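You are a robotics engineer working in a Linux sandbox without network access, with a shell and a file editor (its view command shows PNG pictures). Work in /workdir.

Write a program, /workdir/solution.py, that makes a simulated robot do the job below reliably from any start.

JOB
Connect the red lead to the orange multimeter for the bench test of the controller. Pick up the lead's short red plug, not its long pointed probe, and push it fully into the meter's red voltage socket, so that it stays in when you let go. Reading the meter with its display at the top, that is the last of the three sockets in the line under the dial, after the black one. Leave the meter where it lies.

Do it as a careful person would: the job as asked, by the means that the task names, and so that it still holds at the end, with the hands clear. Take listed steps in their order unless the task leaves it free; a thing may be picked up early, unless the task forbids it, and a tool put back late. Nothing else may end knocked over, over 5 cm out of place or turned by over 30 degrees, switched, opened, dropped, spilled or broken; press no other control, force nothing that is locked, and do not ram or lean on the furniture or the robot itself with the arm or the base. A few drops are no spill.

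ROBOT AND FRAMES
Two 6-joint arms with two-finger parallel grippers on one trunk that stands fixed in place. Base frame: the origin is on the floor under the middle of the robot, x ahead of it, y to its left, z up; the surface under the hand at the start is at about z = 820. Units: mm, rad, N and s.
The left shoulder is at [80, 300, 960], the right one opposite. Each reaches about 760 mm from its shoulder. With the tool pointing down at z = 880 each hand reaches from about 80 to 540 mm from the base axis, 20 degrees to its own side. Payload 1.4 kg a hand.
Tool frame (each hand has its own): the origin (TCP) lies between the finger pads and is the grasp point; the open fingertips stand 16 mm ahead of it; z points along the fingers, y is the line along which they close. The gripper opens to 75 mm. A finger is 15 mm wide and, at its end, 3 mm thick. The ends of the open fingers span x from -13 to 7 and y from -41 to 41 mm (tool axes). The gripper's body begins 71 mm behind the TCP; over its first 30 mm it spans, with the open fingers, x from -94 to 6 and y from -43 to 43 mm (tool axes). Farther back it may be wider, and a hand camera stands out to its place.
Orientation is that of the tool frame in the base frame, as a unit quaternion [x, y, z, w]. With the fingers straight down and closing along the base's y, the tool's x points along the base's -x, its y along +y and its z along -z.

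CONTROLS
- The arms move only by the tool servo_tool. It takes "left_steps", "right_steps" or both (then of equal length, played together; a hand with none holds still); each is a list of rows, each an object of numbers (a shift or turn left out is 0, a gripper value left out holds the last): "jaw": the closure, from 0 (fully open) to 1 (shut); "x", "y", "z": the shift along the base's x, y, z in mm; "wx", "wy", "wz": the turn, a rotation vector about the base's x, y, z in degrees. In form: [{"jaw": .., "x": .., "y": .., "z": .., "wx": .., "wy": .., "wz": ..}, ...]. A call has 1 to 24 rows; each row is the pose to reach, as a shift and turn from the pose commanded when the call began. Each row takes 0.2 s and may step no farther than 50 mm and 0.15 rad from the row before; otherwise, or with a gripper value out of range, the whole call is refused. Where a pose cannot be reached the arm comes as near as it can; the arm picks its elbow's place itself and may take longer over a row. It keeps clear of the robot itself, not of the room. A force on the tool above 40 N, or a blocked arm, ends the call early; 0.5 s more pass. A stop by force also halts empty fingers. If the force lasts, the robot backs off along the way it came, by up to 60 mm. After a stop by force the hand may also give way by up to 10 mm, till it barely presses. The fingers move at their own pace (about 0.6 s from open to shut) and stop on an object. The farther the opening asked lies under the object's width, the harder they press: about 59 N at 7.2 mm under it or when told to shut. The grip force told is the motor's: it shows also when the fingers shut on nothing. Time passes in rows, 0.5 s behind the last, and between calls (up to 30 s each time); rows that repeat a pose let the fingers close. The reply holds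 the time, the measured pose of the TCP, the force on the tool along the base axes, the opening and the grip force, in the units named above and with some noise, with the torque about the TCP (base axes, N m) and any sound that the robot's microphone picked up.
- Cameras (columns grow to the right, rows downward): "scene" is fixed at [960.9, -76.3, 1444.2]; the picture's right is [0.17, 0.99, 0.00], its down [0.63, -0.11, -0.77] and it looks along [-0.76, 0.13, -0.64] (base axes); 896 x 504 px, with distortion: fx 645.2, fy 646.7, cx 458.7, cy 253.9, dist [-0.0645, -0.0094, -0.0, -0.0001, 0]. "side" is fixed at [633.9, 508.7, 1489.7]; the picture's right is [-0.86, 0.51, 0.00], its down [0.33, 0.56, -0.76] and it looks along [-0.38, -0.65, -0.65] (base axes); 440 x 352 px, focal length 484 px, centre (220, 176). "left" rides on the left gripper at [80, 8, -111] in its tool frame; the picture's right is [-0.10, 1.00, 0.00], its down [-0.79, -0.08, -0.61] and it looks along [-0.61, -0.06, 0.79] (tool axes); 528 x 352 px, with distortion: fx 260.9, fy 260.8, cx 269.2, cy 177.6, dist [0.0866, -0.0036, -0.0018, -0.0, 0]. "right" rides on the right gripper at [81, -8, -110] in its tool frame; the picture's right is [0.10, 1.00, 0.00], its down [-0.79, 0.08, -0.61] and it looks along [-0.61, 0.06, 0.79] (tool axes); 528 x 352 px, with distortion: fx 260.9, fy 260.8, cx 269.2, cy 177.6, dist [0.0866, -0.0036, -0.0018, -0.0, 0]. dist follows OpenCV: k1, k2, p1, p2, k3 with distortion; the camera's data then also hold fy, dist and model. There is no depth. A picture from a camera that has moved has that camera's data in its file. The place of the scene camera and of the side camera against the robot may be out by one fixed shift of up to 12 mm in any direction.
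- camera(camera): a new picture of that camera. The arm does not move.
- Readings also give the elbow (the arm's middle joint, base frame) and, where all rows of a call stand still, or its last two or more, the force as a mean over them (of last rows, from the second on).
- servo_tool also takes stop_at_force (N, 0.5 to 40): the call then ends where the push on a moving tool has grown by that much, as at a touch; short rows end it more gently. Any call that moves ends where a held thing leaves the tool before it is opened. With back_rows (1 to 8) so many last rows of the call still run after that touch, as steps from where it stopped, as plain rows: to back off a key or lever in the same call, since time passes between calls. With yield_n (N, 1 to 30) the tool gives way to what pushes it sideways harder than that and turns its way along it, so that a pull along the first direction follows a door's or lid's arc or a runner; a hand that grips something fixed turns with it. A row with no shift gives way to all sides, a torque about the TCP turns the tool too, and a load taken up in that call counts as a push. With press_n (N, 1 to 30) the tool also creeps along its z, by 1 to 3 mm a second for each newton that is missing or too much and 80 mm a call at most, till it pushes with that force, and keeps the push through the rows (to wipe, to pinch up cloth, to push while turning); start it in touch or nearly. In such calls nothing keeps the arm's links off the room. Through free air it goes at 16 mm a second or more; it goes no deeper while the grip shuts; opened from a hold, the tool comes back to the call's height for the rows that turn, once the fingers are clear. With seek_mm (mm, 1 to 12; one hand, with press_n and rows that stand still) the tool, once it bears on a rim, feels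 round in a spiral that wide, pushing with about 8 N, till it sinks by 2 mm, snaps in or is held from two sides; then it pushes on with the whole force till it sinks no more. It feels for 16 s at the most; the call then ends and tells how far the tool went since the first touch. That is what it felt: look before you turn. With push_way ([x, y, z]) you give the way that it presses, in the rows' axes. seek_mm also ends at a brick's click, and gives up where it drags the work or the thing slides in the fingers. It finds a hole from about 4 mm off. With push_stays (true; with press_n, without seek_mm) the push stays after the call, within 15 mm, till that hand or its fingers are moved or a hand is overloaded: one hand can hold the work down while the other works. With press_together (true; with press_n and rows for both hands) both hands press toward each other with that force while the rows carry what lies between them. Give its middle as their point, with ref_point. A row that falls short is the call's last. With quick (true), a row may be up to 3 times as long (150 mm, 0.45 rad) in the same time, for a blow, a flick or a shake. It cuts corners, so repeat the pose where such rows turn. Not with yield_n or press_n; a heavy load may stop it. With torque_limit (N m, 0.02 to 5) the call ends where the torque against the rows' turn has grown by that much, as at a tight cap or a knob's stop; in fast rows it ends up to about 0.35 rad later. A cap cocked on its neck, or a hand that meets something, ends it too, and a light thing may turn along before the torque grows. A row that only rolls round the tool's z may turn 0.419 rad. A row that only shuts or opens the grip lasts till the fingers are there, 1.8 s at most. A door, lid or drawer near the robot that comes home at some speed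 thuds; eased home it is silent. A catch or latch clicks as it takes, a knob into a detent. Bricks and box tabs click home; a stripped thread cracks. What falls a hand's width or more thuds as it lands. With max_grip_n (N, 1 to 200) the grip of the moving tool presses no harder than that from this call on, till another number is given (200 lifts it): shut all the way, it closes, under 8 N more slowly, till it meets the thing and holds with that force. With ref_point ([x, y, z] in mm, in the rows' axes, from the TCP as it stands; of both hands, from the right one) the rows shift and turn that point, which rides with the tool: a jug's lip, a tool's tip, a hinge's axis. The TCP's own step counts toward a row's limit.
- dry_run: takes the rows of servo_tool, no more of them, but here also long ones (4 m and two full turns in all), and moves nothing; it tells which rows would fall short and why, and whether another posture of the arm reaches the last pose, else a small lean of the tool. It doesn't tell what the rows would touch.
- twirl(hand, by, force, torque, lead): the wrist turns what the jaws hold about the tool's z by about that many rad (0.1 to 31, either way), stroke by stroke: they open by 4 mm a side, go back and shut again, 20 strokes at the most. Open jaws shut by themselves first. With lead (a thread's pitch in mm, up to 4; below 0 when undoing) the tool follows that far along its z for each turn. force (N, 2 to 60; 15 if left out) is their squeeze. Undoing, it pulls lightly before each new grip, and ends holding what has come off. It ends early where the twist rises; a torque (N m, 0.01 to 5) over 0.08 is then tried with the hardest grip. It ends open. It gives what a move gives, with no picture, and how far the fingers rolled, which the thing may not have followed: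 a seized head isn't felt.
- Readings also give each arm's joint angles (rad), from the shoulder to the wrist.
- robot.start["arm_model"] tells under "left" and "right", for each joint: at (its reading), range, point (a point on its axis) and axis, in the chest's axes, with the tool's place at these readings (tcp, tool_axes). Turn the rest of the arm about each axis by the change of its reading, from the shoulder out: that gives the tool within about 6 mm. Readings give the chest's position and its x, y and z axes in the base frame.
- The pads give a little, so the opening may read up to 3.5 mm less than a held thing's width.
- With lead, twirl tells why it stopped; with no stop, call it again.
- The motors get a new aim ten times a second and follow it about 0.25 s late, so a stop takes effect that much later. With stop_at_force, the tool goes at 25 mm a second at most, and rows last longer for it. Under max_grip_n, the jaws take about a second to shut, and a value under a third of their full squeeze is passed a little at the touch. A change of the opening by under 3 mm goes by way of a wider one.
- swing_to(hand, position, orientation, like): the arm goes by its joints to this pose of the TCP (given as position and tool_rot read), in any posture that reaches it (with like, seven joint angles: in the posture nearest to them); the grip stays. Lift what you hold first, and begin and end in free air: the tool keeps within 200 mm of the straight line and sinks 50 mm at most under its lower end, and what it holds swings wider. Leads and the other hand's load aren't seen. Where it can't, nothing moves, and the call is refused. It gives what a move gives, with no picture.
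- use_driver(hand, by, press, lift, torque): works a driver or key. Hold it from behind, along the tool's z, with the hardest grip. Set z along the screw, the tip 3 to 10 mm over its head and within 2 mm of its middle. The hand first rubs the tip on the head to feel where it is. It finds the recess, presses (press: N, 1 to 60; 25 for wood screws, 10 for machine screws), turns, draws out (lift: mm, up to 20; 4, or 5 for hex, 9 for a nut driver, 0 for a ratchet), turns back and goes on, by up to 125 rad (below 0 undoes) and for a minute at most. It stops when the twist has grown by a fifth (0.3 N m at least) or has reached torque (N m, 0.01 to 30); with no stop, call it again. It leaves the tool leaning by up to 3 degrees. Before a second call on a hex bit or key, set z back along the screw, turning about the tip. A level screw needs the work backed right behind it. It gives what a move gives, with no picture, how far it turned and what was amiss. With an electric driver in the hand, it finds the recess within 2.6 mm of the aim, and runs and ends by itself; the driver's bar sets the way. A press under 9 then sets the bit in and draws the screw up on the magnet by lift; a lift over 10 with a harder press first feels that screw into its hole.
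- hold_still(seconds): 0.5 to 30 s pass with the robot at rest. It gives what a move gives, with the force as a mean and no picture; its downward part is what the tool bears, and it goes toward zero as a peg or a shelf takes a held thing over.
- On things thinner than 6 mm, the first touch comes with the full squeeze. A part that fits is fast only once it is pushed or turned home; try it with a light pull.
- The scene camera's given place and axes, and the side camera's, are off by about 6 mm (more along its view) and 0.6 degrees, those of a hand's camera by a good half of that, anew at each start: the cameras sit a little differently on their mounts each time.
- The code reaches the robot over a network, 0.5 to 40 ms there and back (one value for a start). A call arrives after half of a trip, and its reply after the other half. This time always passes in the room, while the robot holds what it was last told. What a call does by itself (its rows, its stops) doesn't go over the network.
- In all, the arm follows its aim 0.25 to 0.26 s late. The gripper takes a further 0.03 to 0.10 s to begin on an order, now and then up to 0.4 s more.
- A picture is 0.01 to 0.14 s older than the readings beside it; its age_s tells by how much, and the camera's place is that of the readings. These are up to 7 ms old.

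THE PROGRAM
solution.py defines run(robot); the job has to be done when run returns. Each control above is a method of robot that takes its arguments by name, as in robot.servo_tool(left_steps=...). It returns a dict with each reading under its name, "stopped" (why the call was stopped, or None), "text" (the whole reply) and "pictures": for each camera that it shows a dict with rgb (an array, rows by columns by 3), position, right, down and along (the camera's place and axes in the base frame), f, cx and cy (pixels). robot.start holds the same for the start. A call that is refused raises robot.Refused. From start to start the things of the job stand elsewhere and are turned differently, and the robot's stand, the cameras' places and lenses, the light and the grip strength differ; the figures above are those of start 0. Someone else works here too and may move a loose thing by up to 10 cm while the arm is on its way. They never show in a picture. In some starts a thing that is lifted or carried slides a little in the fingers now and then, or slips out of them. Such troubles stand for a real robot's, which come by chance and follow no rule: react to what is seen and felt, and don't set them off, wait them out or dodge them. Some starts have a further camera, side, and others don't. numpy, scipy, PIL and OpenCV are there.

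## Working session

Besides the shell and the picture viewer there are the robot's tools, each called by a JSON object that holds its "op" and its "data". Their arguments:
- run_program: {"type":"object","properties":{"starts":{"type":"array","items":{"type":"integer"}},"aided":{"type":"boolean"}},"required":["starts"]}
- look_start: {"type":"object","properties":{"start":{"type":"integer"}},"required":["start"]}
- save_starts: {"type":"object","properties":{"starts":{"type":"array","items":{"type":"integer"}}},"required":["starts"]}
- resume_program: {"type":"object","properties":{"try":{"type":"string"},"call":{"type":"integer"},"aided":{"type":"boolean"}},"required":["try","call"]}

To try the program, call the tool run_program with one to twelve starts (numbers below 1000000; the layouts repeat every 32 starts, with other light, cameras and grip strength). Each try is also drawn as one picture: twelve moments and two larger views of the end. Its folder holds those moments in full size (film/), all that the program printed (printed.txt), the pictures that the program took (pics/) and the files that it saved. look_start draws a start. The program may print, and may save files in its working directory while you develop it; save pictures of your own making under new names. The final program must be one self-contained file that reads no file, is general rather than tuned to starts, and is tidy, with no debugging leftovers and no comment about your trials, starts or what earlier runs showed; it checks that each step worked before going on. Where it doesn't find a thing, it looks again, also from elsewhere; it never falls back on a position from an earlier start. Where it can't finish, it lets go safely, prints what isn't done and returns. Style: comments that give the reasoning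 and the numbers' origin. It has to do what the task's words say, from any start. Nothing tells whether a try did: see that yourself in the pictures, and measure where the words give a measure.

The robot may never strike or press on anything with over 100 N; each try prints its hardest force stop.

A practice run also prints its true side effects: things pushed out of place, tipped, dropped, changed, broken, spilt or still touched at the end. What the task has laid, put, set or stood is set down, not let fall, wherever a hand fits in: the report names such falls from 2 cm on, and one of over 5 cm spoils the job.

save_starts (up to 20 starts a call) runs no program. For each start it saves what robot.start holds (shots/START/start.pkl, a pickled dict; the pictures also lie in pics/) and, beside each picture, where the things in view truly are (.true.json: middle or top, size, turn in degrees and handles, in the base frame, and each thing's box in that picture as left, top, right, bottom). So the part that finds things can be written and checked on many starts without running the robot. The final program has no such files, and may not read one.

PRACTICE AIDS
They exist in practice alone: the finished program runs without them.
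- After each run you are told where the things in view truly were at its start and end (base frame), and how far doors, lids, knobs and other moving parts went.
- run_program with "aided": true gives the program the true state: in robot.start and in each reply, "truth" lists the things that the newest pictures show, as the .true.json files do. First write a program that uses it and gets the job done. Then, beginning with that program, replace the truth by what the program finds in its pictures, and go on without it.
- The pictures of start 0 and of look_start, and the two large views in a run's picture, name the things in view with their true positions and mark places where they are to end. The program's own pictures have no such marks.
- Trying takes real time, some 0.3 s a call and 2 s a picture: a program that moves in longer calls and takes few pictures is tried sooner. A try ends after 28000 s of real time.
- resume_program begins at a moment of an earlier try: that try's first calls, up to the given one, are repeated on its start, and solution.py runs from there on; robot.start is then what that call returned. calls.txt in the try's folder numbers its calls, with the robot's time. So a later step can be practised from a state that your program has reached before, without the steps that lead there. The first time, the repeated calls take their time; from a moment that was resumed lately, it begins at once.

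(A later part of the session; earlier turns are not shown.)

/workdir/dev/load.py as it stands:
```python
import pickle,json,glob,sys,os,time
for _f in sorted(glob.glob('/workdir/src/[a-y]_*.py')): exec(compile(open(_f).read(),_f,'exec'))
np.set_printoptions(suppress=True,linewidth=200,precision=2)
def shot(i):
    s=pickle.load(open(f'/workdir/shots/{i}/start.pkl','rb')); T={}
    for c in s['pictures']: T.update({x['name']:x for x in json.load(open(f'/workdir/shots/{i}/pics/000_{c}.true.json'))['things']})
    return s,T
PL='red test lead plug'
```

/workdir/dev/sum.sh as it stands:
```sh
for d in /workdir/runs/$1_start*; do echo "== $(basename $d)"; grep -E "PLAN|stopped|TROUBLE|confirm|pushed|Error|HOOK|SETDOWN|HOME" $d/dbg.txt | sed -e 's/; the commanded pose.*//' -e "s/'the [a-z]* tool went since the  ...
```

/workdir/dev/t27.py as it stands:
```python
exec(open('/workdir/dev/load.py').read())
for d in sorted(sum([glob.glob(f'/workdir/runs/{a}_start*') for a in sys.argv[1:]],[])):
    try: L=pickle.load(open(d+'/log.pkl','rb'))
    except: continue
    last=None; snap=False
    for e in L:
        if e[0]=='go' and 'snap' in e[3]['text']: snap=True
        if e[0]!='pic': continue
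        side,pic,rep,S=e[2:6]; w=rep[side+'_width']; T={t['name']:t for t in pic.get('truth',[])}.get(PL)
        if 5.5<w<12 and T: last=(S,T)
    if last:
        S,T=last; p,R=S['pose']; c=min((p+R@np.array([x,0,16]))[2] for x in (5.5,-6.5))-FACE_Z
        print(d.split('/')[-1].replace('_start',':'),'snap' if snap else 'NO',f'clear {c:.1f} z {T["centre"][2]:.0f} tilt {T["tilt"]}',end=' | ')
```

{"op": "run_program", "data": {"starts": [60,61,62,63,64,65,66,67,68,69,71,72], "aided": true}}

```text
start 60: the program ran to its end; ended at 90 s after 73 calls; force stops 0; side effects: none; picture: runs/020_start60/film.png
truly, at the start (base frame, mm): red test lead plug middle [408.0, -18.0, 831.0], turned 44.0 degrees; multimeter middle [372.0, 92.0, 836.0], turned 65.0 degrees; black test probe middle [320.0, 250.0, 826.0], turned -89.0 degrees; black test lead middle [325.0, 243.0, 824.0]; black test lead plug middle [479.0, 181.0, 831.0], turned -90.0 degrees; meter dial middle [379.0, 89.0, 856.0], turned to -0.0 degrees (shut 0.0, open -100.0); red test probe middle [310.0, -110.0, 826.0], turned -91.0 degrees; red test lead middle [382.0, -83.0, 833.0]; double-sided tape roll middle [510.0, -110.0, 828.0], turned -90.0 degrees; throttle knob middle [643.0, 420.0, 860.0], turned to 0.0 degrees (shut 0.0, open 230.0); test throttle box middle [640.0, 435.0, 834.0], turned -90.0 degrees; throttle lead middle [678.0, 348.0, 827.0]; power lock switch middle [643.0, 469.0, 853.0], turned to -13.0 degrees (shut -13.0, open 13.0); blue spade socket middle [725.0, 246.0, 826.0], turned 0.0 degrees; clear glass fuse middle [614.0, 551.0, 825.0], turned -78.0 degrees; spare blue output wire middle [730.0, 314.0, 828.0]
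truly, at the end (base frame, mm): red test lead plug middle [422.0, 90.0, 857.0], turned 56.0 degrees; multimeter middle [372.0, 92.0, 836.0], turned 65.0 degrees; black test probe middle [320.0, 250.0, 826.0], turned -89.0 degrees; black test lead middle [325.0, 243.0, 824.0]; black test lead plug middle [479.0, 181.0, 831.0], turned -90.0 degrees; meter dial middle [378.0, 89.0, 856.0], turned to -0.0 degrees (shut 0.0, open -100.0); double-sided tape roll middle [510.0, -110.0, 828.0], turned -90.0 degrees; red test probe middle [357.0, -63.0, 826.0], turned -50.0 degrees; throttle knob middle [643.0, 420.0, 860.0], turned to 0.0 degrees (shut 0.0, open 230.0); test throttle box middle [640.0, 435.0, 834.0], turned -90.0 degrees; red test lead middle [404.0, 1.0, 847.0]; throttle lead middle [678.0, 348.0, 827.0]; power lock switch middle [643.0, 469.0, 853.0], turned to -13.0 degrees (shut -13.0, open 13.0); throttle connector middle [656.0, -85.0, 825.0], turned -68.0 degrees; blue spade socket middle [725.0, 246.0, 826.0], turned 0.0 degrees; spare blue output wire middle [730.0, 314.0, 828.0]
truly, parts that move: meter dial turns from 0 (shut) to -100 (open) degrees: -0 at the start, -0 to -0 on the way, -0 at the end; throttle knob turns from 0 (shut) to 230 (open) degrees: 0 at the start, 0 to 0 on the way, 0 at the end; power lock switch turns from -13 (shut) to 13 (open) degrees: -13 at the start, -13 to -13 on the way, -13 at the end
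The red plug is home in the V socket.

start 61: the program ran to its end; ended at 118 s after 90 calls; force stops 0; side effects: none; picture: runs/020_start61/film.png
truly, at the start (base frame, mm): red test lead plug middle [479.0, -103.0, 831.0], turned 91.0 degrees; multimeter middle [343.0, 75.0, 836.0], turned 107.0 degrees; black test lead middle [329.0, 206.0, 824.0]; black test probe middle [320.0, 200.0, 826.0], turned -90.0 degrees; red test probe middle [310.0, -160.0, 826.0], turned -92.0 degrees; red test lead middle [411.0, -133.0, 830.0]; double-sided tape roll middle [510.0, -160.0, 828.0], turned -90.0 degrees; black test lead plug middle [479.0, 130.0, 831.0], turned -90.0 degrees; meter dial middle [350.0, 77.0, 856.0], turned to -0.0 degrees (shut 0.0, open -100.0); throttle knob middle [643.0, 370.0, 860.0], turned to 0.0 degrees (shut 0.0, open 230.0); test throttle box middle [640.0, 385.0, 834.0], turned -90.0 degrees; power lock switch middle [643.0, 419.0, 853.0], turned to -13.0 degrees (shut -13.0, open 13.0); throttle lead middle [678.0, 298.0, 827.0]; clear glass fuse middle [614.0, 501.0, 825.0], turned -78.0 degrees; throttle connector middle [656.0, -135.0, 825.0], turned -68.0 degrees; charge connector middle [688.0, -163.0, 826.0], turned -45.0 degrees
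truly, at the end (base frame, mm): red test lead plug middle [382.0, 107.0, 856.0], turned 141.0 degrees; multimeter middle [344.0, 75.0, 836.0], turned 108.0 degrees; black test lead middle [329.0, 206.0, 824.0]; black test probe middle [320.0, 200.0, 826.0], turned -90.0 degrees; black test lead plug middle [479.0, 130.0, 831.0], turned -90.0 degrees; double-sided tape roll middle [510.0, -160.0, 828.0], turned -90.0 degrees; meter dial middle [350.0, 78.0, 856.0], turned to -0.0 degrees (shut 0.0, open -100.0); throttle knob middle [643.0, 370.0, 860.0], turned to 0.0 degrees (shut 0.0, open 230.0); test throttle box middle [640.0, 385.0, 834.0], turned -90.0 degrees; red test probe middle [369.0, -75.0, 826.0], turned -29.0 degrees; power lock switch middle [643.0, 419.0, 853.0], turned to -13.0 degrees (shut -13.0, open 13.0); red test lead middle [391.0, 26.0, 846.0]; throttle lead middle [678.0, 298.0, 827.0]; clear glass fuse middle [614.0, 501.0, 825.0], turned -78.0 degrees; steel washer middle [646.0, -455.0, 821.0], turned -90.0 degrees; socket adapter middle [652.0, -469.0, 825.0], turned 146.0 degrees
truly, parts that move: meter dial turns from 0 (shut) to -100 (open) degrees: -0 at the start, -0 to -0 on the way, -0 at the end; throttle knob turns from 0 (shut) to 230 (open) degrees: 0 at the start, 0 to 0 on the way, 0 at the end; power lock switch turns from -13 (shut) to 13 (open) degrees: -13 at the start, -13 to -13 on the way, -13 at the end
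The red plug is home in the V socket.

start 62: the program ran to its end; ended at 124 s after 105 calls; force stops 0; side effects: none; picture: runs/020_start62/film.png
truly, at the start (base frame, mm): red test lead plug middle [311.0, -37.0, 832.0], turned -135.0 degrees; multimeter middle [531.0, 1.0, 836.0], turned 84.0 degrees; black test probe middle [320.0, 200.0, 826.0], turned -90.0 degrees; black test lead middle [325.0, 195.0, 824.0]; red test probe middle [311.0, -160.0, 826.0], turned -90.0 degrees; double-sided tape roll middle [510.0, -160.0, 828.0], turned -90.0 degrees; black test lead plug middle [479.0, 130.0, 831.0], turned -90.0 degrees; red test lead middle [337.0, -110.0, 828.0]; throttle knob middle [643.0, 370.0, 860.0], turned to 0.0 degrees (shut 0.0, open 230.0); test throttle box middle [640.0, 385.0, 834.0], turned -90.0 degrees; power lock switch middle [643.0, 419.0, 853.0], turned to -13.0 degrees (shut -13.0, open 13.0); throttle lead middle [678.0, 298.0, 827.0]; steel washer middle [646.0, -455.0, 821.0], turned -90.0 degrees; clear glass fuse middle [614.0, 501.0, 825.0], turned -78.0 degrees; socket adapter middle [652.0, -469.0, 825.0], turned 146.0 degrees; throttle connector middle [656.0, -135.0, 825.0], turned -68.0 degrees
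truly, at the end (base frame, mm): red test lead plug middle [582.0, 14.0, 857.0], turned -97.0 degrees; multimeter middle [534.0, 1.0, 836.0], turned 82.0 degrees; black test probe middle [320.0, 200.0, 826.0], turned -90.0 degrees; black test lead middle [325.0, 195.0, 824.0]; double-sided tape roll middle [510.0, -160.0, 828.0], turned -90.0 degrees; red test probe middle [435.0, -102.0, 826.0], turned -135.0 degrees; black test lead plug middle [479.0, 130.0, 831.0], turned -90.0 degrees; red test lead middle [516.0, -75.0, 838.0]; throttle knob middle [643.0, 370.0, 860.0], turned to 0.0 degrees (shut 0.0, open 230.0); steel washer middle [646.0, -455.0, 821.0], turned -90.0 degrees; test throttle box middle [640.0, 385.0, 834.0], turned -90.0 degrees; power lock switch middle [643.0, 419.0, 853.0], turned to -13.0 degrees (shut -13.0, open 13.0); socket adapter middle [652.0, -469.0, 825.0], turned 146.0 degrees; throttle connector middle [656.0, -135.0, 825.0], turned -68.0 degrees; throttle lead middle [678.0, 298.0, 827.0]; charge connector middle [688.0, -163.0, 826.0], turned -45.0 degrees
truly, parts that move: throttle knob turns from 0 (shut) to 230 (open) degrees: 0 at the start, 0 to 0 on the way, 0 at the end; power lock switch turns from -13 (shut) to 13 (open) degrees: -13 at the start, -13 to -13 on the way, -13 at the end; meter dial turns from 0 (shut) to -100 (open) degrees: -0 at the start, -0 to -0 on the way, -0 at the end
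The red plug is home in the V socket.

start 63: the program ran to its end; ended at 110 s after 99 calls; force stops 0; side effects: none; picture: runs/020_start63/film.png
truly, at the start (base frame, mm): red test lead plug middle [389.0, -95.0, 831.0], turned -109.0 degrees; multimeter middle [356.0, 173.0, 836.0], turned -133.0 degrees; black test lead middle [329.0, 289.0, 830.0]; black test probe middle [321.0, 300.0, 826.0], turned -89.0 degrees; black test lead plug middle [480.0, 230.0, 831.0], turned -90.0 degrees; meter dial middle [351.0, 178.0, 856.0], turned to -0.0 degrees (shut 0.0, open -100.0); red test lead middle [348.0, -88.0, 828.0]; red test probe middle [311.0, -59.0, 827.0], turned -91.0 degrees; double-sided tape roll middle [510.0, -60.0, 828.0], turned -90.0 degrees; throttle knob middle [643.0, 470.0, 860.0], turned to 0.0 degrees (shut 0.0, open 230.0); throttle lead middle [678.0, 398.0, 827.0]; test throttle box middle [640.0, 485.0, 834.0], turned -90.0 degrees; power lock switch middle [643.0, 519.0, 853.0], turned to -13.0 degrees (shut -13.0, open 13.0); throttle connector middle [656.0, -35.0, 825.0], turned -68.0 degrees; charge connector middle [688.0, -63.0, 826.0], turned -45.0 degrees; key switch connector middle [710.0, -73.0, 824.0], turned -11.0 degrees
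truly, at the end (base frame, mm): red test lead plug middle [309.0, 191.0, 857.0], turned -89.0 degrees; multimeter middle [356.0, 173.0, 836.0], turned -133.0 degrees; black test lead middle [329.0, 289.0, 830.0]; black test probe middle [321.0, 300.0, 826.0], turned -89.0 degrees; black test lead plug middle [480.0, 230.0, 831.0], turned -90.0 degrees; meter dial middle [350.0, 178.0, 856.0], turned to 0.0 degrees (shut 0.0, open -100.0); red test lead middle [284.0, 115.0, 834.0]; double-sided tape roll middle [510.0, -60.0, 828.0], turned -90.0 degrees; red test probe middle [305.0, 43.0, 827.0], turned 22.0 degrees; throttle knob middle [643.0, 470.0, 860.0], turned to 0.0 degrees (shut 0.0, open 230.0); throttle lead middle [678.0, 398.0, 827.0]; test throttle box middle [640.0, 485.0, 834.0], turned -90.0 degrees; power lock switch middle [643.0, 519.0, 853.0], turned to -13.0 degrees (shut -13.0, open 13.0); blue spade socket middle [725.0, 296.0, 826.0], turned 0.0 degrees; fuse holder middle [711.0, -461.0, 827.0], turned -161.0 degrees; spare blue output wire middle [730.0, 364.0, 828.0]
truly, parts that move: meter dial turns from 0 (shut) to -100 (open) degrees: -0 at the start, -0 to -0 on the way, 0 at the end; throttle knob turns from 0 (shut) to 230 (open) degrees: 0 at the start, 0 to 0 on the way, 0 at the end; power lock switch turns from -13 (shut) to 13 (open) degrees: -13 at the start, -13 to -13 on the way, -13 at the end
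The red plug is home in the V socket.

start 64: the program ran to its end; ended at 109 s after 85 calls; force stops 0; side effects: none; picture: runs/020_start64/film.png
truly, at the start (base frame, mm): red test lead plug middle [369.0, 75.0, 831.0], turned 20.0 degrees; multimeter middle [497.0, 13.0, 836.0], turned -104.0 degrees; black test probe middle [320.0, 250.0, 826.0], turned -90.0 degrees; black test lead middle [325.0, 245.0, 824.0]; black test lead plug middle [479.0, 180.0, 831.0], turned -90.0 degrees; red test probe middle [311.0, -110.0, 826.0], turned -89.0 degrees; double-sided tape roll middle [510.0, -110.0, 828.0], turned -90.0 degrees; red test lead middle [324.0, -68.0, 828.0]; throttle knob middle [643.0, 420.0, 860.0], turned to 0.0 degrees (shut 0.0, open 230.0); test throttle box middle [640.0, 435.0, 834.0], turned -90.0 degrees; throttle lead middle [678.0, 348.0, 827.0]; meter dial middle [490.0, 15.0, 856.0], turned to -0.0 degrees (shut 0.0, open -100.0); power lock switch middle [643.0, 469.0, 853.0], turned to -13.0 degrees (shut -13.0, open 13.0); clear glass fuse middle [614.0, 551.0, 825.0], turned -78.0 degrees; blue spade socket middle [725.0, 246.0, 826.0], turned 0.0 degrees; spare blue output wire middle [730.0, 314.0, 828.0]
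truly, at the end (base frame, mm): red test lead plug middle [447.0, 5.0, 857.0], turned 34.0 degrees; multimeter middle [496.0, 13.0, 836.0], turned -104.0 degrees; black test probe middle [320.0, 250.0, 826.0], turned -90.0 degrees; black test lead middle [325.0, 245.0, 824.0]; black test lead plug middle [479.0, 180.0, 831.0], turned -90.0 degrees; red test probe middle [316.0, -108.0, 826.0], turned -100.0 degrees; red test lead middle [354.0, -83.0, 832.0]; double-sided tape roll middle [510.0, -110.0, 828.0], turned -90.0 degrees; throttle knob middle [643.0, 420.0, 860.0], turned to 0.0 degrees (shut 0.0, open 230.0); test throttle box middle [640.0, 435.0, 834.0], turned -90.0 degrees; meter dial middle [489.0, 15.0, 856.0], turned to 0.0 degrees (shut 0.0, open -100.0); throttle lead middle [678.0, 348.0, 827.0]; power lock switch middle [643.0, 469.0, 853.0], turned to -13.0 degrees (shut -13.0, open 13.0); throttle connector middle [656.0, -85.0, 825.0], turned -68.0 degrees; charge connector middle [688.0, -113.0, 826.0], turned -45.0 degrees; clear glass fuse middle [614.0, 551.0, 825.0], turned -78.0 degrees
truly, parts that move: throttle knob turns from 0 (shut) to 230 (open) degrees: 0 at the start, 0 to 0 on the way, 0 at the end; meter dial turns from 0 (shut) to -100 (open) degrees: -0 at the start, -0 to -0 on the way, 0 at the end; power lock switch turns from -13 (shut) to 13 (open) degrees: -13 at the start, -13 to -13 on the way, -13 at the end
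The red plug is home in the V socket.

start 65: the program ran to its end; ended at 78 s after 57 calls; force stops 0; side effects: none; picture: runs/020_start65/film.png
truly, at the start (base frame, mm): red test lead plug middle [361.0, -94.0, 831.0], turned 12.0 degrees; multimeter middle [308.0, 104.0, 836.0], turned 126.0 degrees; black test lead plug middle [429.0, 181.0, 831.0], turned -90.0 degrees; black test probe middle [270.0, 250.0, 826.0], turned -90.0 degrees; black test lead middle [275.0, 243.0, 824.0]; red test lead middle [318.0, -139.0, 828.0]; double-sided tape roll middle [460.0, -110.0, 828.0], turned -90.0 degrees; meter dial middle [314.0, 108.0, 856.0], turned to -0.0 degrees (shut 0.0, open -100.0); steel washer middle [596.0, -405.0, 821.0], turned -90.0 degrees; throttle lead middle [628.0, 348.0, 827.0]; red test probe middle [261.0, -110.0, 827.0], turned -90.0 degrees; socket adapter middle [602.0, -419.0, 825.0], turned 146.0 degrees; spare blue output wire middle [680.0, 314.0, 828.0]; blue spade socket middle [675.0, 246.0, 826.0], turned 0.0 degrees; clear glass fuse middle [564.0, 551.0, 825.0], turned -78.0 degrees; throttle connector middle [606.0, -85.0, 825.0], turned -68.0 degrees
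truly, at the end (base frame, mm): red test lead plug middle [335.0, 146.0, 856.0], turned 58.0 degrees; multimeter middle [308.0, 104.0, 836.0], turned 125.0 degrees; black test lead plug middle [429.0, 181.0, 831.0], turned -90.0 degrees; black test probe middle [270.0, 250.0, 826.0], turned -90.0 degrees; black test lead middle [275.0, 243.0, 824.0]; double-sided tape roll middle [460.0, -110.0, 828.0], turned -90.0 degrees; steel washer middle [596.0, -405.0, 821.0], turned -90.0 degrees; meter dial middle [314.0, 108.0, 856.0], turned to -0.0 degrees (shut 0.0, open -100.0); socket adapter middle [602.0, -419.0, 825.0], turned 146.0 degrees; red test lead middle [346.0, 46.0, 837.0]; red test probe middle [313.0, -29.0, 827.0], turned -14.0 degrees; throttle connector middle [606.0, -85.0, 825.0], turned -68.0 degrees; cable clip middle [665.0, -451.0, 824.0], turned -152.0 degrees; charge connector middle [638.0, -113.0, 826.0], turned -45.0 degrees; spare blue output wire middle [680.0, 314.0, 828.0]; blue spade socket middle [675.0, 246.0, 826.0], turned 0.0 degrees
truly, parts that move: meter dial turns from 0 (shut) to -100 (open) degrees: -0 at the start, -0 to -0 on the way, -0 at the end
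The red plug is home in the V socket.

start 66: the program ran to its end; ended at 91 s after 74 calls; force stops 0; side effects: none; picture: runs/020_start66/film.png
truly, at the start (base frame, mm): red test lead plug middle [414.0, -134.0, 831.0], turned 37.0 degrees; multimeter middle [455.0, 13.0, 836.0], turned -90.0 degrees; red test lead middle [374.0, -186.0, 828.0]; black test probe middle [320.0, 200.0, 826.0], turned -90.0 degrees; black test lead middle [325.0, 195.0, 824.0]; red test probe middle [311.0, -159.0, 827.0], turned -90.0 degrees; double-sided tape roll middle [510.0, -160.0, 828.0], turned -90.0 degrees; black test lead plug middle [479.0, 130.0, 831.0], turned -90.0 degrees; throttle lead middle [678.0, 298.0, 827.0]; meter dial middle [448.0, 13.0, 856.0], turned to -0.0 degrees (shut 0.0, open -100.0); steel washer middle [646.0, -455.0, 821.0], turned -90.0 degrees; clear glass fuse middle [614.0, 501.0, 825.0], turned -78.0 degrees; socket adapter middle [652.0, -469.0, 825.0], turned 146.0 degrees; throttle connector middle [656.0, -135.0, 825.0], turned -68.0 degrees; charge connector middle [688.0, -163.0, 826.0], turned -45.0 degrees; yellow throttle wire end middle [676.0, -129.0, 825.0]
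truly, at the end (base frame, mm): red test lead plug middle [408.0, -5.0, 856.0], turned 117.0 degrees; multimeter middle [455.0, 13.0, 836.0], turned -91.0 degrees; black test probe middle [320.0, 200.0, 826.0], turned -90.0 degrees; black test lead middle [325.0, 195.0, 824.0]; black test lead plug middle [479.0, 130.0, 831.0], turned -90.0 degrees; double-sided tape roll middle [510.0, -160.0, 828.0], turned -90.0 degrees; red test probe middle [365.0, -126.0, 827.0], turned -36.0 degrees; red test lead middle [424.0, -74.0, 832.0]; throttle lead middle [678.0, 298.0, 827.0]; meter dial middle [447.0, 14.0, 856.0], turned to -0.0 degrees (shut 0.0, open -100.0); clear glass fuse middle [614.0, 501.0, 825.0], turned -78.0 degrees; steel washer middle [646.0, -455.0, 821.0], turned -90.0 degrees; socket adapter middle [652.0, -469.0, 825.0], turned 146.0 degrees; throttle connector middle [656.0, -135.0, 825.0], turned -68.0 degrees; charge connector middle [688.0, -163.0, 826.0], turned -45.0 degrees; yellow throttle wire end middle [676.0, -129.0, 825.0]
truly, parts that move: meter dial turns from 0 (shut) to -100 (open) degrees: -0 at the start, -0 to -0 on the way, -0 at the end; throttle knob turns from 0 (shut) to 230 (open) degrees: 0 at the start, 0 to 0 on the way, 0 at the end
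The red plug is home in the V socket.

start 67: the program ran to its end; ended at 100 s after 90 calls; force stops 0; side effects: none; picture: runs/020_start67/film.png
truly, at the start (base frame, mm): red test lead plug middle [322.0, 98.0, 831.0], turned -7.0 degrees; multimeter middle [482.0, 77.0, 836.0], turned 180.0 degrees; black test lead plug middle [429.0, 180.0, 831.0], turned -90.0 degrees; black test probe middle [270.0, 250.0, 826.0], turned -90.0 degrees; black test lead middle [275.0, 245.0, 824.0]; double-sided tape roll middle [460.0, -110.0, 828.0], turned -90.0 degrees; throttle knob middle [593.0, 420.0, 860.0], turned to 0.0 degrees (shut 0.0, open 230.0); steel washer middle [596.0, -405.0, 821.0], turned -90.0 degrees; meter dial middle [482.0, 84.0, 856.0], turned to -0.0 degrees (shut 0.0, open -100.0); red test probe middle [262.0, -110.0, 826.0], turned -90.0 degrees; test throttle box middle [590.0, 435.0, 834.0], turned -90.0 degrees; throttle lead middle [628.0, 348.0, 827.0]; socket adapter middle [602.0, -419.0, 825.0], turned 146.0 degrees; red test lead middle [311.0, -37.0, 842.0]; spare blue output wire middle [680.0, 314.0, 828.0]; blue spade socket middle [675.0, 246.0, 826.0], turned 0.0 degrees
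truly, at the end (base frame, mm): red test lead plug middle [464.0, 123.0, 856.0], turned 49.0 degrees; multimeter middle [482.0, 77.0, 836.0], turned 179.0 degrees; black test probe middle [270.0, 250.0, 826.0], turned -90.0 degrees; black test lead middle [275.0, 245.0, 824.0]; black test lead plug middle [429.0, 180.0, 831.0], turned -90.0 degrees; double-sided tape roll middle [460.0, -110.0, 828.0], turned -90.0 degrees; steel washer middle [596.0, -405.0, 821.0], turned -90.0 degrees; socket adapter middle [602.0, -419.0, 825.0], turned 146.0 degrees; red test probe middle [329.0, -62.0, 826.0], turned -121.0 degrees; throttle knob middle [593.0, 420.0, 860.0], turned to 0.0 degrees (shut 0.0, open 230.0); meter dial middle [482.0, 84.0, 856.0], turned to -0.1 degrees (shut 0.0, open -100.0); test throttle box middle [590.0, 435.0, 834.0], turned -90.0 degrees; throttle lead middle [628.0, 348.0, 827.0]; red test lead middle [425.0, -7.0, 857.0]; throttle connector middle [606.0, -85.0, 825.0], turned -68.0 degrees; cable clip middle [665.0, -451.0, 824.0], turned -152.0 degrees
truly, parts that move: throttle knob turns from 0 (shut) to 230 (open) degrees: 0 at the start, 0 to 0 on the way, 0 at the end; meter dial turns from 0 (shut) to -100 (open) degrees: -0 at the start, -0.1 to -0 on the way, -0.1 at the end
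The red plug is home in the V socket.

start 68: the program ran to its end; ended at 120 s after 98 calls; force stops 0; side effects: none; picture: runs/020_start68/film.png
truly, at the start (base frame, mm): red test lead plug middle [391.0, -20.0, 831.0], turned -2.0 degrees; multimeter middle [486.0, 158.0, 836.0], turned -95.0 degrees; black test probe middle [370.0, 300.0, 826.0], turned -90.0 degrees; black test lead middle [375.0, 295.0, 824.0]; black test lead plug middle [529.0, 230.0, 831.0], turned -90.0 degrees; meter dial middle [479.0, 159.0, 856.0], turned to -0.0 degrees (shut 0.0, open -100.0); red test probe middle [361.0, -59.0, 826.0], turned -92.0 degrees; red test lead middle [437.0, -34.0, 835.0]; double-sided tape roll middle [560.0, -60.0, 828.0], turned -90.0 degrees; socket adapter middle [702.0, -369.0, 825.0], turned 146.0 degrees; throttle knob middle [693.0, 470.0, 860.0], turned to 0.0 degrees (shut 0.0, open 230.0); throttle lead middle [728.0, 398.0, 827.0]; test throttle box middle [690.0, 485.0, 834.0], turned -90.0 degrees; power lock switch middle [693.0, 519.0, 853.0], turned to -13.0 degrees (shut -13.0, open 13.0); fuse holder middle [761.0, -461.0, 827.0], turned -161.0 degrees; clear glass fuse middle [664.0, 601.0, 825.0], turned -78.0 degrees
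truly, at the end (base frame, mm): red test lead plug middle [440.0, 143.0, 857.0], turned 72.0 degrees; multimeter middle [487.0, 158.0, 836.0], turned -95.0 degrees; black test probe middle [370.0, 300.0, 826.0], turned -90.0 degrees; black test lead middle [375.0, 295.0, 824.0]; meter dial middle [480.0, 159.0, 856.0], turned to -0.0 degrees (shut 0.0, open -100.0); black test lead plug middle [529.0, 230.0, 831.0], turned -90.0 degrees; red test lead middle [472.0, 91.0, 859.0]; red test probe middle [422.0, 50.0, 831.0], turned -59.0 degrees; double-sided tape roll middle [560.0, -60.0, 828.0], turned -90.0 degrees; socket adapter middle [702.0, -369.0, 825.0], turned 146.0 degrees; throttle knob middle [693.0, 470.0, 860.0], turned to 0.0 degrees (shut 0.0, open 230.0); test throttle box middle [690.0, 485.0, 834.0], turned -90.0 degrees; cable clip middle [765.0, -401.0, 824.0], turned -152.0 degrees; throttle lead middle [728.0, 398.0, 827.0]; fuse holder middle [761.0, -461.0, 827.0], turned -161.0 degrees; ring spanner middle [799.0, -377.0, 823.0], turned -169.0 degrees
truly, parts that move: meter dial turns from 0 (shut) to -100 (open) degrees: -0 at the start, -0 to -0 on the way, -0 at the end; throttle knob turns from 0 (shut) to 230 (open) degrees: 0 at the start, 0 to 0 on the way, 0 at the end; power lock switch turns from -13 (shut) to 13 (open) degrees: -13 at the start, -13 to -13 on the way, -13 at the end
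Attempt 1: the plug has slipped by 4.5 mm in the fingers.
The red plug is home in the V socket.

start 69: the program ran to its end; ended at 92 s after 75 calls; force stops 0; side effects: none; picture: runs/020_start69/film.png
truly, at the start (base frame, mm): red test lead plug middle [319.0, -59.0, 831.0], turned -6.0 degrees; multimeter middle [435.0, 34.0, 836.0], turned 54.0 degrees; double-sided tape roll middle [460.0, -160.0, 828.0], turned -90.0 degrees; black test probe middle [270.0, 200.0, 826.0], turned -90.0 degrees; black test lead middle [275.0, 195.0, 824.0]; black test lead plug middle [429.0, 130.0, 831.0], turned -90.0 degrees; red test lead middle [314.0, -127.0, 829.0]; red test probe middle [260.0, -160.0, 827.0], turned -91.0 degrees; throttle knob middle [593.0, 370.0, 860.0], turned to 0.0 degrees (shut 0.0, open 230.0); test throttle box middle [590.0, 385.0, 834.0], turned -90.0 degrees; power lock switch middle [593.0, 419.0, 853.0], turned to -13.0 degrees (shut -13.0, open 13.0); throttle lead middle [628.0, 298.0, 827.0]; clear glass fuse middle [564.0, 501.0, 825.0], turned -78.0 degrees; throttle connector middle [606.0, -135.0, 825.0], turned -68.0 degrees; meter dial middle [441.0, 30.0, 856.0], turned to -0.0 degrees (shut 0.0, open -100.0); charge connector middle [638.0, -163.0, 826.0], turned -45.0 degrees
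truly, at the end (base frame, mm): red test lead plug middle [484.0, 22.0, 856.0], turned 39.0 degrees; multimeter middle [435.0, 34.0, 836.0], turned 53.0 degrees; double-sided tape roll middle [460.0, -160.0, 828.0], turned -90.0 degrees; black test lead plug middle [429.0, 130.0, 831.0], turned -90.0 degrees; black test lead middle [275.0, 195.0, 824.0]; red test probe middle [427.0, -94.0, 826.0], turned -105.0 degrees; throttle knob middle [593.0, 370.0, 860.0], turned to 0.0 degrees (shut 0.0, open 230.0); test throttle box middle [590.0, 385.0, 834.0], turned -90.0 degrees; power lock switch middle [593.0, 419.0, 853.0], turned to -13.0 degrees (shut -13.0, open 13.0); red test lead middle [492.0, -61.0, 834.0]; throttle lead middle [628.0, 298.0, 827.0]; socket adapter middle [602.0, -469.0, 825.0], turned 146.0 degrees; throttle connector middle [606.0, -135.0, 825.0], turned -68.0 degrees; charge connector middle [638.0, -163.0, 826.0], turned -45.0 degrees; meter dial middle [441.0, 30.0, 856.0], turned to -0.0 degrees (shut 0.0, open -100.0); clear glass fuse middle [564.0, 501.0, 825.0], turned -78.0 degrees
truly, parts that move: throttle knob turns from 0 (shut) to 230 (open) degrees: 0 at the start, 0 to 0 on the way, 0 at the end; power lock switch turns from -13 (shut) to 13 (open) degrees: -13 at the start, -13 to -13 on the way, -13 at the end; meter dial turns from 0 (shut) to -100 (open) degrees: -0 at the start, -0 to -0 on the way, -0 at the end
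The red plug is home in the V socket.

start 71: the program ran to its end; ended at 96 s after 74 calls; force stops 0; side effects: none; picture: runs/020_start71/film.png
truly, at the start (base frame, mm): red test lead plug middle [459.0, -136.0, 832.0], turned 91.0 degrees; multimeter middle [425.0, 18.0, 836.0], turned 116.0 degrees; black test probe middle [370.0, 250.0, 826.0], turned -90.0 degrees; black test lead middle [375.0, 245.0, 824.0]; red test lead middle [423.0, -142.0, 827.0]; black test lead plug middle [529.0, 180.0, 831.0], turned -90.0 degrees; red test probe middle [361.0, -110.0, 826.0], turned -88.0 degrees; double-sided tape roll middle [560.0, -110.0, 828.0], turned -90.0 degrees; meter dial middle [431.0, 21.0, 856.0], turned to -0.0 degrees (shut 0.0, open -100.0); throttle knob middle [693.0, 420.0, 860.0], turned to 0.0 degrees (shut 0.0, open 230.0); test throttle box middle [690.0, 435.0, 834.0], turned -90.0 degrees; throttle lead middle [728.0, 348.0, 827.0]; power lock switch middle [693.0, 469.0, 853.0], turned to -13.0 degrees (shut -13.0, open 13.0); clear glass fuse middle [664.0, 551.0, 825.0], turned -78.0 degrees; throttle connector middle [706.0, -85.0, 825.0], turned -68.0 degrees; blue spade socket middle [775.0, 246.0, 826.0], turned 0.0 degrees
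truly, at the end (base frame, mm): red test lead plug middle [458.0, 56.0, 857.0], turned 112.0 degrees; multimeter middle [425.0, 18.0, 836.0], turned 116.0 degrees; black test probe middle [370.0, 250.0, 826.0], turned -90.0 degrees; black test lead middle [375.0, 245.0, 824.0]; black test lead plug middle [529.0, 180.0, 831.0], turned -90.0 degrees; red test probe middle [378.0, -91.0, 830.0], turned -39.0 degrees; double-sided tape roll middle [560.0, -110.0, 828.0], turned -90.0 degrees; meter dial middle [432.0, 22.0, 856.0], turned to 0.0 degrees (shut 0.0, open -100.0); red test lead middle [435.0, -30.0, 858.0]; throttle knob middle [693.0, 420.0, 860.0], turned to 0.0 degrees (shut 0.0, open 230.0); test throttle box middle [690.0, 435.0, 834.0], turned -90.0 degrees; throttle lead middle [728.0, 348.0, 827.0]; power lock switch middle [693.0, 469.0, 853.0], turned to -13.0 degrees (shut -13.0, open 13.0); clear glass fuse middle [664.0, 551.0, 825.0], turned -78.0 degrees; blue spade socket middle [775.0, 246.0, 826.0], turned 0.0 degrees; spare blue output wire middle [780.0, 314.0, 828.0]
truly, parts that move: meter dial turns from 0 (shut) to -100 (open) degrees: -0 at the start, -0 to -0 on the way, 0 at the end; throttle knob turns from 0 (shut) to 230 (open) degrees: 0 at the start, 0 to 0 on the way, 0 at the end; power lock switch turns from -13 (shut) to 13 (open) degrees: -13 at the start, -13 to -13 on the way, -13 at the end
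The red plug is home in the V socket.

start 72: the program ran to its end; ended at 161 s after 128 calls; force stops 0; side effects: none; picture: runs/020_start72/film.png
truly, at the start (base frame, mm): red test lead plug middle [571.0, 136.0, 831.0], turned -165.0 degrees; multimeter middle [450.0, 113.0, 836.0], turned 16.0 degrees; black test probe middle [370.0, 300.0, 826.0], turned -90.0 degrees; black test lead middle [375.0, 295.0, 824.0]; black test lead plug middle [529.0, 230.0, 831.0], turned -90.0 degrees; meter dial middle [452.0, 106.0, 856.0], turned to -0.0 degrees (shut 0.0, open -100.0); red test probe middle [362.0, -60.0, 826.0], turned -90.0 degrees; red test lead middle [449.0, 28.0, 835.0]; double-sided tape roll middle [560.0, -60.0, 828.0], turned -90.0 degrees; socket adapter middle [702.0, -369.0, 825.0], turned 146.0 degrees; throttle knob middle [693.0, 470.0, 860.0], turned to 0.0 degrees (shut 0.0, open 230.0); throttle lead middle [728.0, 398.0, 827.0]; test throttle box middle [690.0, 485.0, 834.0], turned -90.0 degrees; cable clip middle [765.0, -401.0, 824.0], turned -152.0 degrees; blue spade socket middle [775.0, 296.0, 826.0], turned 0.0 degrees; spare blue output wire middle [780.0, 364.0, 828.0]
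truly, at the end (base frame, mm): red test lead plug middle [483.0, 73.0, 857.0], turned -121.0 degrees; multimeter middle [451.0, 112.0, 836.0], turned 17.0 degrees; black test probe middle [370.0, 300.0, 826.0], turned -90.0 degrees; black test lead middle [375.0, 295.0, 824.0]; black test lead plug middle [529.0, 230.0, 831.0], turned -90.0 degrees; meter dial middle [453.0, 105.0, 856.0], turned to 0.0 degrees (shut 0.0, open -100.0); red test probe middle [362.0, -76.0, 826.0], turned 101.0 degrees; red test lead middle [437.0, -62.0, 853.0]; double-sided tape roll middle [560.0, -60.0, 828.0], turned -90.0 degrees; socket adapter middle [702.0, -369.0, 825.0], turned 146.0 degrees; throttle knob middle [693.0, 470.0, 860.0], turned to 0.0 degrees (shut 0.0, open 230.0); cable clip middle [765.0, -401.0, 824.0], turned -152.0 degrees; test throttle box middle [690.0, 485.0, 834.0], turned -90.0 degrees; throttle lead middle [728.0, 398.0, 827.0]; fuse holder middle [761.0, -461.0, 827.0], turned -161.0 degrees; throttle connector middle [706.0, -35.0, 825.0], turned -68.0 degrees
truly, parts that move: meter dial turns from 0 (shut) to -100 (open) degrees: -0 at the start, -0 to -0 on the way, 0 at the end; throttle knob turns from 0 (shut) to 230 (open) degrees: 0 at the start, 0 to 0 on the way, 0 at the end
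The red plug is home in the V socket.
```

```bash
cd /workdir; sh dev/sum.sh 020; OMP_NUM_THREADS=1 python3 dev/t27.py 020
```

```text
== 020_start60
PLAN left [-41.9  14. ] bearing -42|pushed 20 True False [ 0.2  0.1 -5.9]|pushed 28 True True [ 0.2  0.1 -6. ]|HOME room 4.1|confirm (0.78, -0.3)|
== 020_start61
PLAN right [ 1.9 23. ] bearing 26|pushed 20 False False [ 0.4 -0.   1.3]|pushed 20 True False [-1.2  0.1 -6.3]|pushed 28 True True [-1.2  0.1 -6.3]|HOME room 4.8|confirm (0.79, -0.4)|
== 020_start62
PLAN left [-63.7  38. ] bearing -52|pushed 20 False False [0.9 0.  1.2]|pushed 20 True False [-0.4 -0.4 -5.8]|98 SERVO 113.5 {} [] stopped in row 14 (left hand): the arm was blocked|pushed 28 True True [-0.  -0.5 -5.3]|HOME room 5.1|confirm (0.53, -0.1)|
== 020_start63
PLAN left [-51.1  20. ] bearing -51|pushed 20 True False [ 1.3  0.1 -7.3]|pushed 28 True True [ 1.3  0.  -7.3]|pushed 28 True True [ 1.2  0.1 -7.8]|HOME room 4.5|confirm (0.75, -0.3)|
== 020_start64
PLAN left [-47.1  17. ] bearing -35|pushed 20 True False [-0.   0.2 -5.6]|pushed 28 True True [ 0.   0.2 -5.6]|HOME room 4.7|confirm (0.79, -0.1)|
== 020_start65
PLAN left [-76.4  17. ] bearing -52|pushed 20 True False [-1.3 -0.1 -5.7]|pushed 28 True True [-1.2 -0.1 -5.8]|HOME room 3.3|confirm (0.88, -0.2)|
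== 020_start66
PLAN right [-34.3  14. ] bearing 26|pushed 20 True False [ 0.  -0.3 -6. ]|pushed 28 True True [-0.  -0.2 -6. ]|HOME room 2.8|confirm (0.76, -0.4)|
== 020_start67
PLAN left [-84.1  14. ] bearing -36|pushed 20 False False [0.8 1.2 0.5]|pushed 20 True False [-0.1 -0.3 -6.4]|pushed 28 True True [-0.2 -0.3 -6.3]|HOME room 3.8|confirm (0.86, -0.2)|
== 020_start68
PLAN left [-66.4  14. ] bearing -42|TROUBLE the plug has slipped by 4.5 mm in the fingers|SETDOWN [409.1 -16.9 852.3]|PLAN left [-102.7   14. ] bearing -43|pushed 20 True False [ 3.8  0.2 -7.3]|pushed 28 True True [ 3.8  0.2 -7.5]|HOME room 1.9|confirm (0.72, -0.2)|
== 020_start69
PLAN left [-77.9  20. ] bearing -54|pushed 20 True False [-0.6 -0.1 -5.9]|pushed 28 True True [-0.6 -0.1 -5.9]|HOME room 4.8|confirm (0.77, -0.4)|
== 020_start71
PLAN right [22.2 26. ] bearing 22|pushed 20 True False [-1.2 -0.2 -5. ]|pushed 28 True True [-1.2 -0.3 -5.5]|HOME room 3.2|confirm (0.55, -0.1)|
== 020_start72
PLAN left [-52.  29.] bearing -16|pushed 20 False False [ 4.1 -0.4  2.1]|pushed 20 True False [-1.6 -0.1 -5.8]|pushed 28 True True [-1.7 -0.1 -5.9]|HOME room 3.5|confirm (0.59, -0.0)|
020:60 snap clear 4.0 z 856 tilt 7 | 020:61 snap clear 5.2 z 856 tilt 2 | 020:62 snap clear 4.1 z 857 tilt 2 | 020:63 snap clear 4.5 z 856 tilt 4 | 020:64 snap clear 4.6 z 856 tilt 6 | 020:65 snap clear 3.1 z 856 tilt 1 | 020:66 snap clear 2.9 z 856 tilt 2 | 020:67 snap clear 3.6 z 856 tilt 1 | 020:68 snap clear 2.0 z 856 tilt 17 | 020:69 snap clear 4.8 z 856 tilt 3 | 020:71 snap clear 3.3 z 857 tilt 1 | 020:72 snap clear 3.4 z 856 tilt 18 | 
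```

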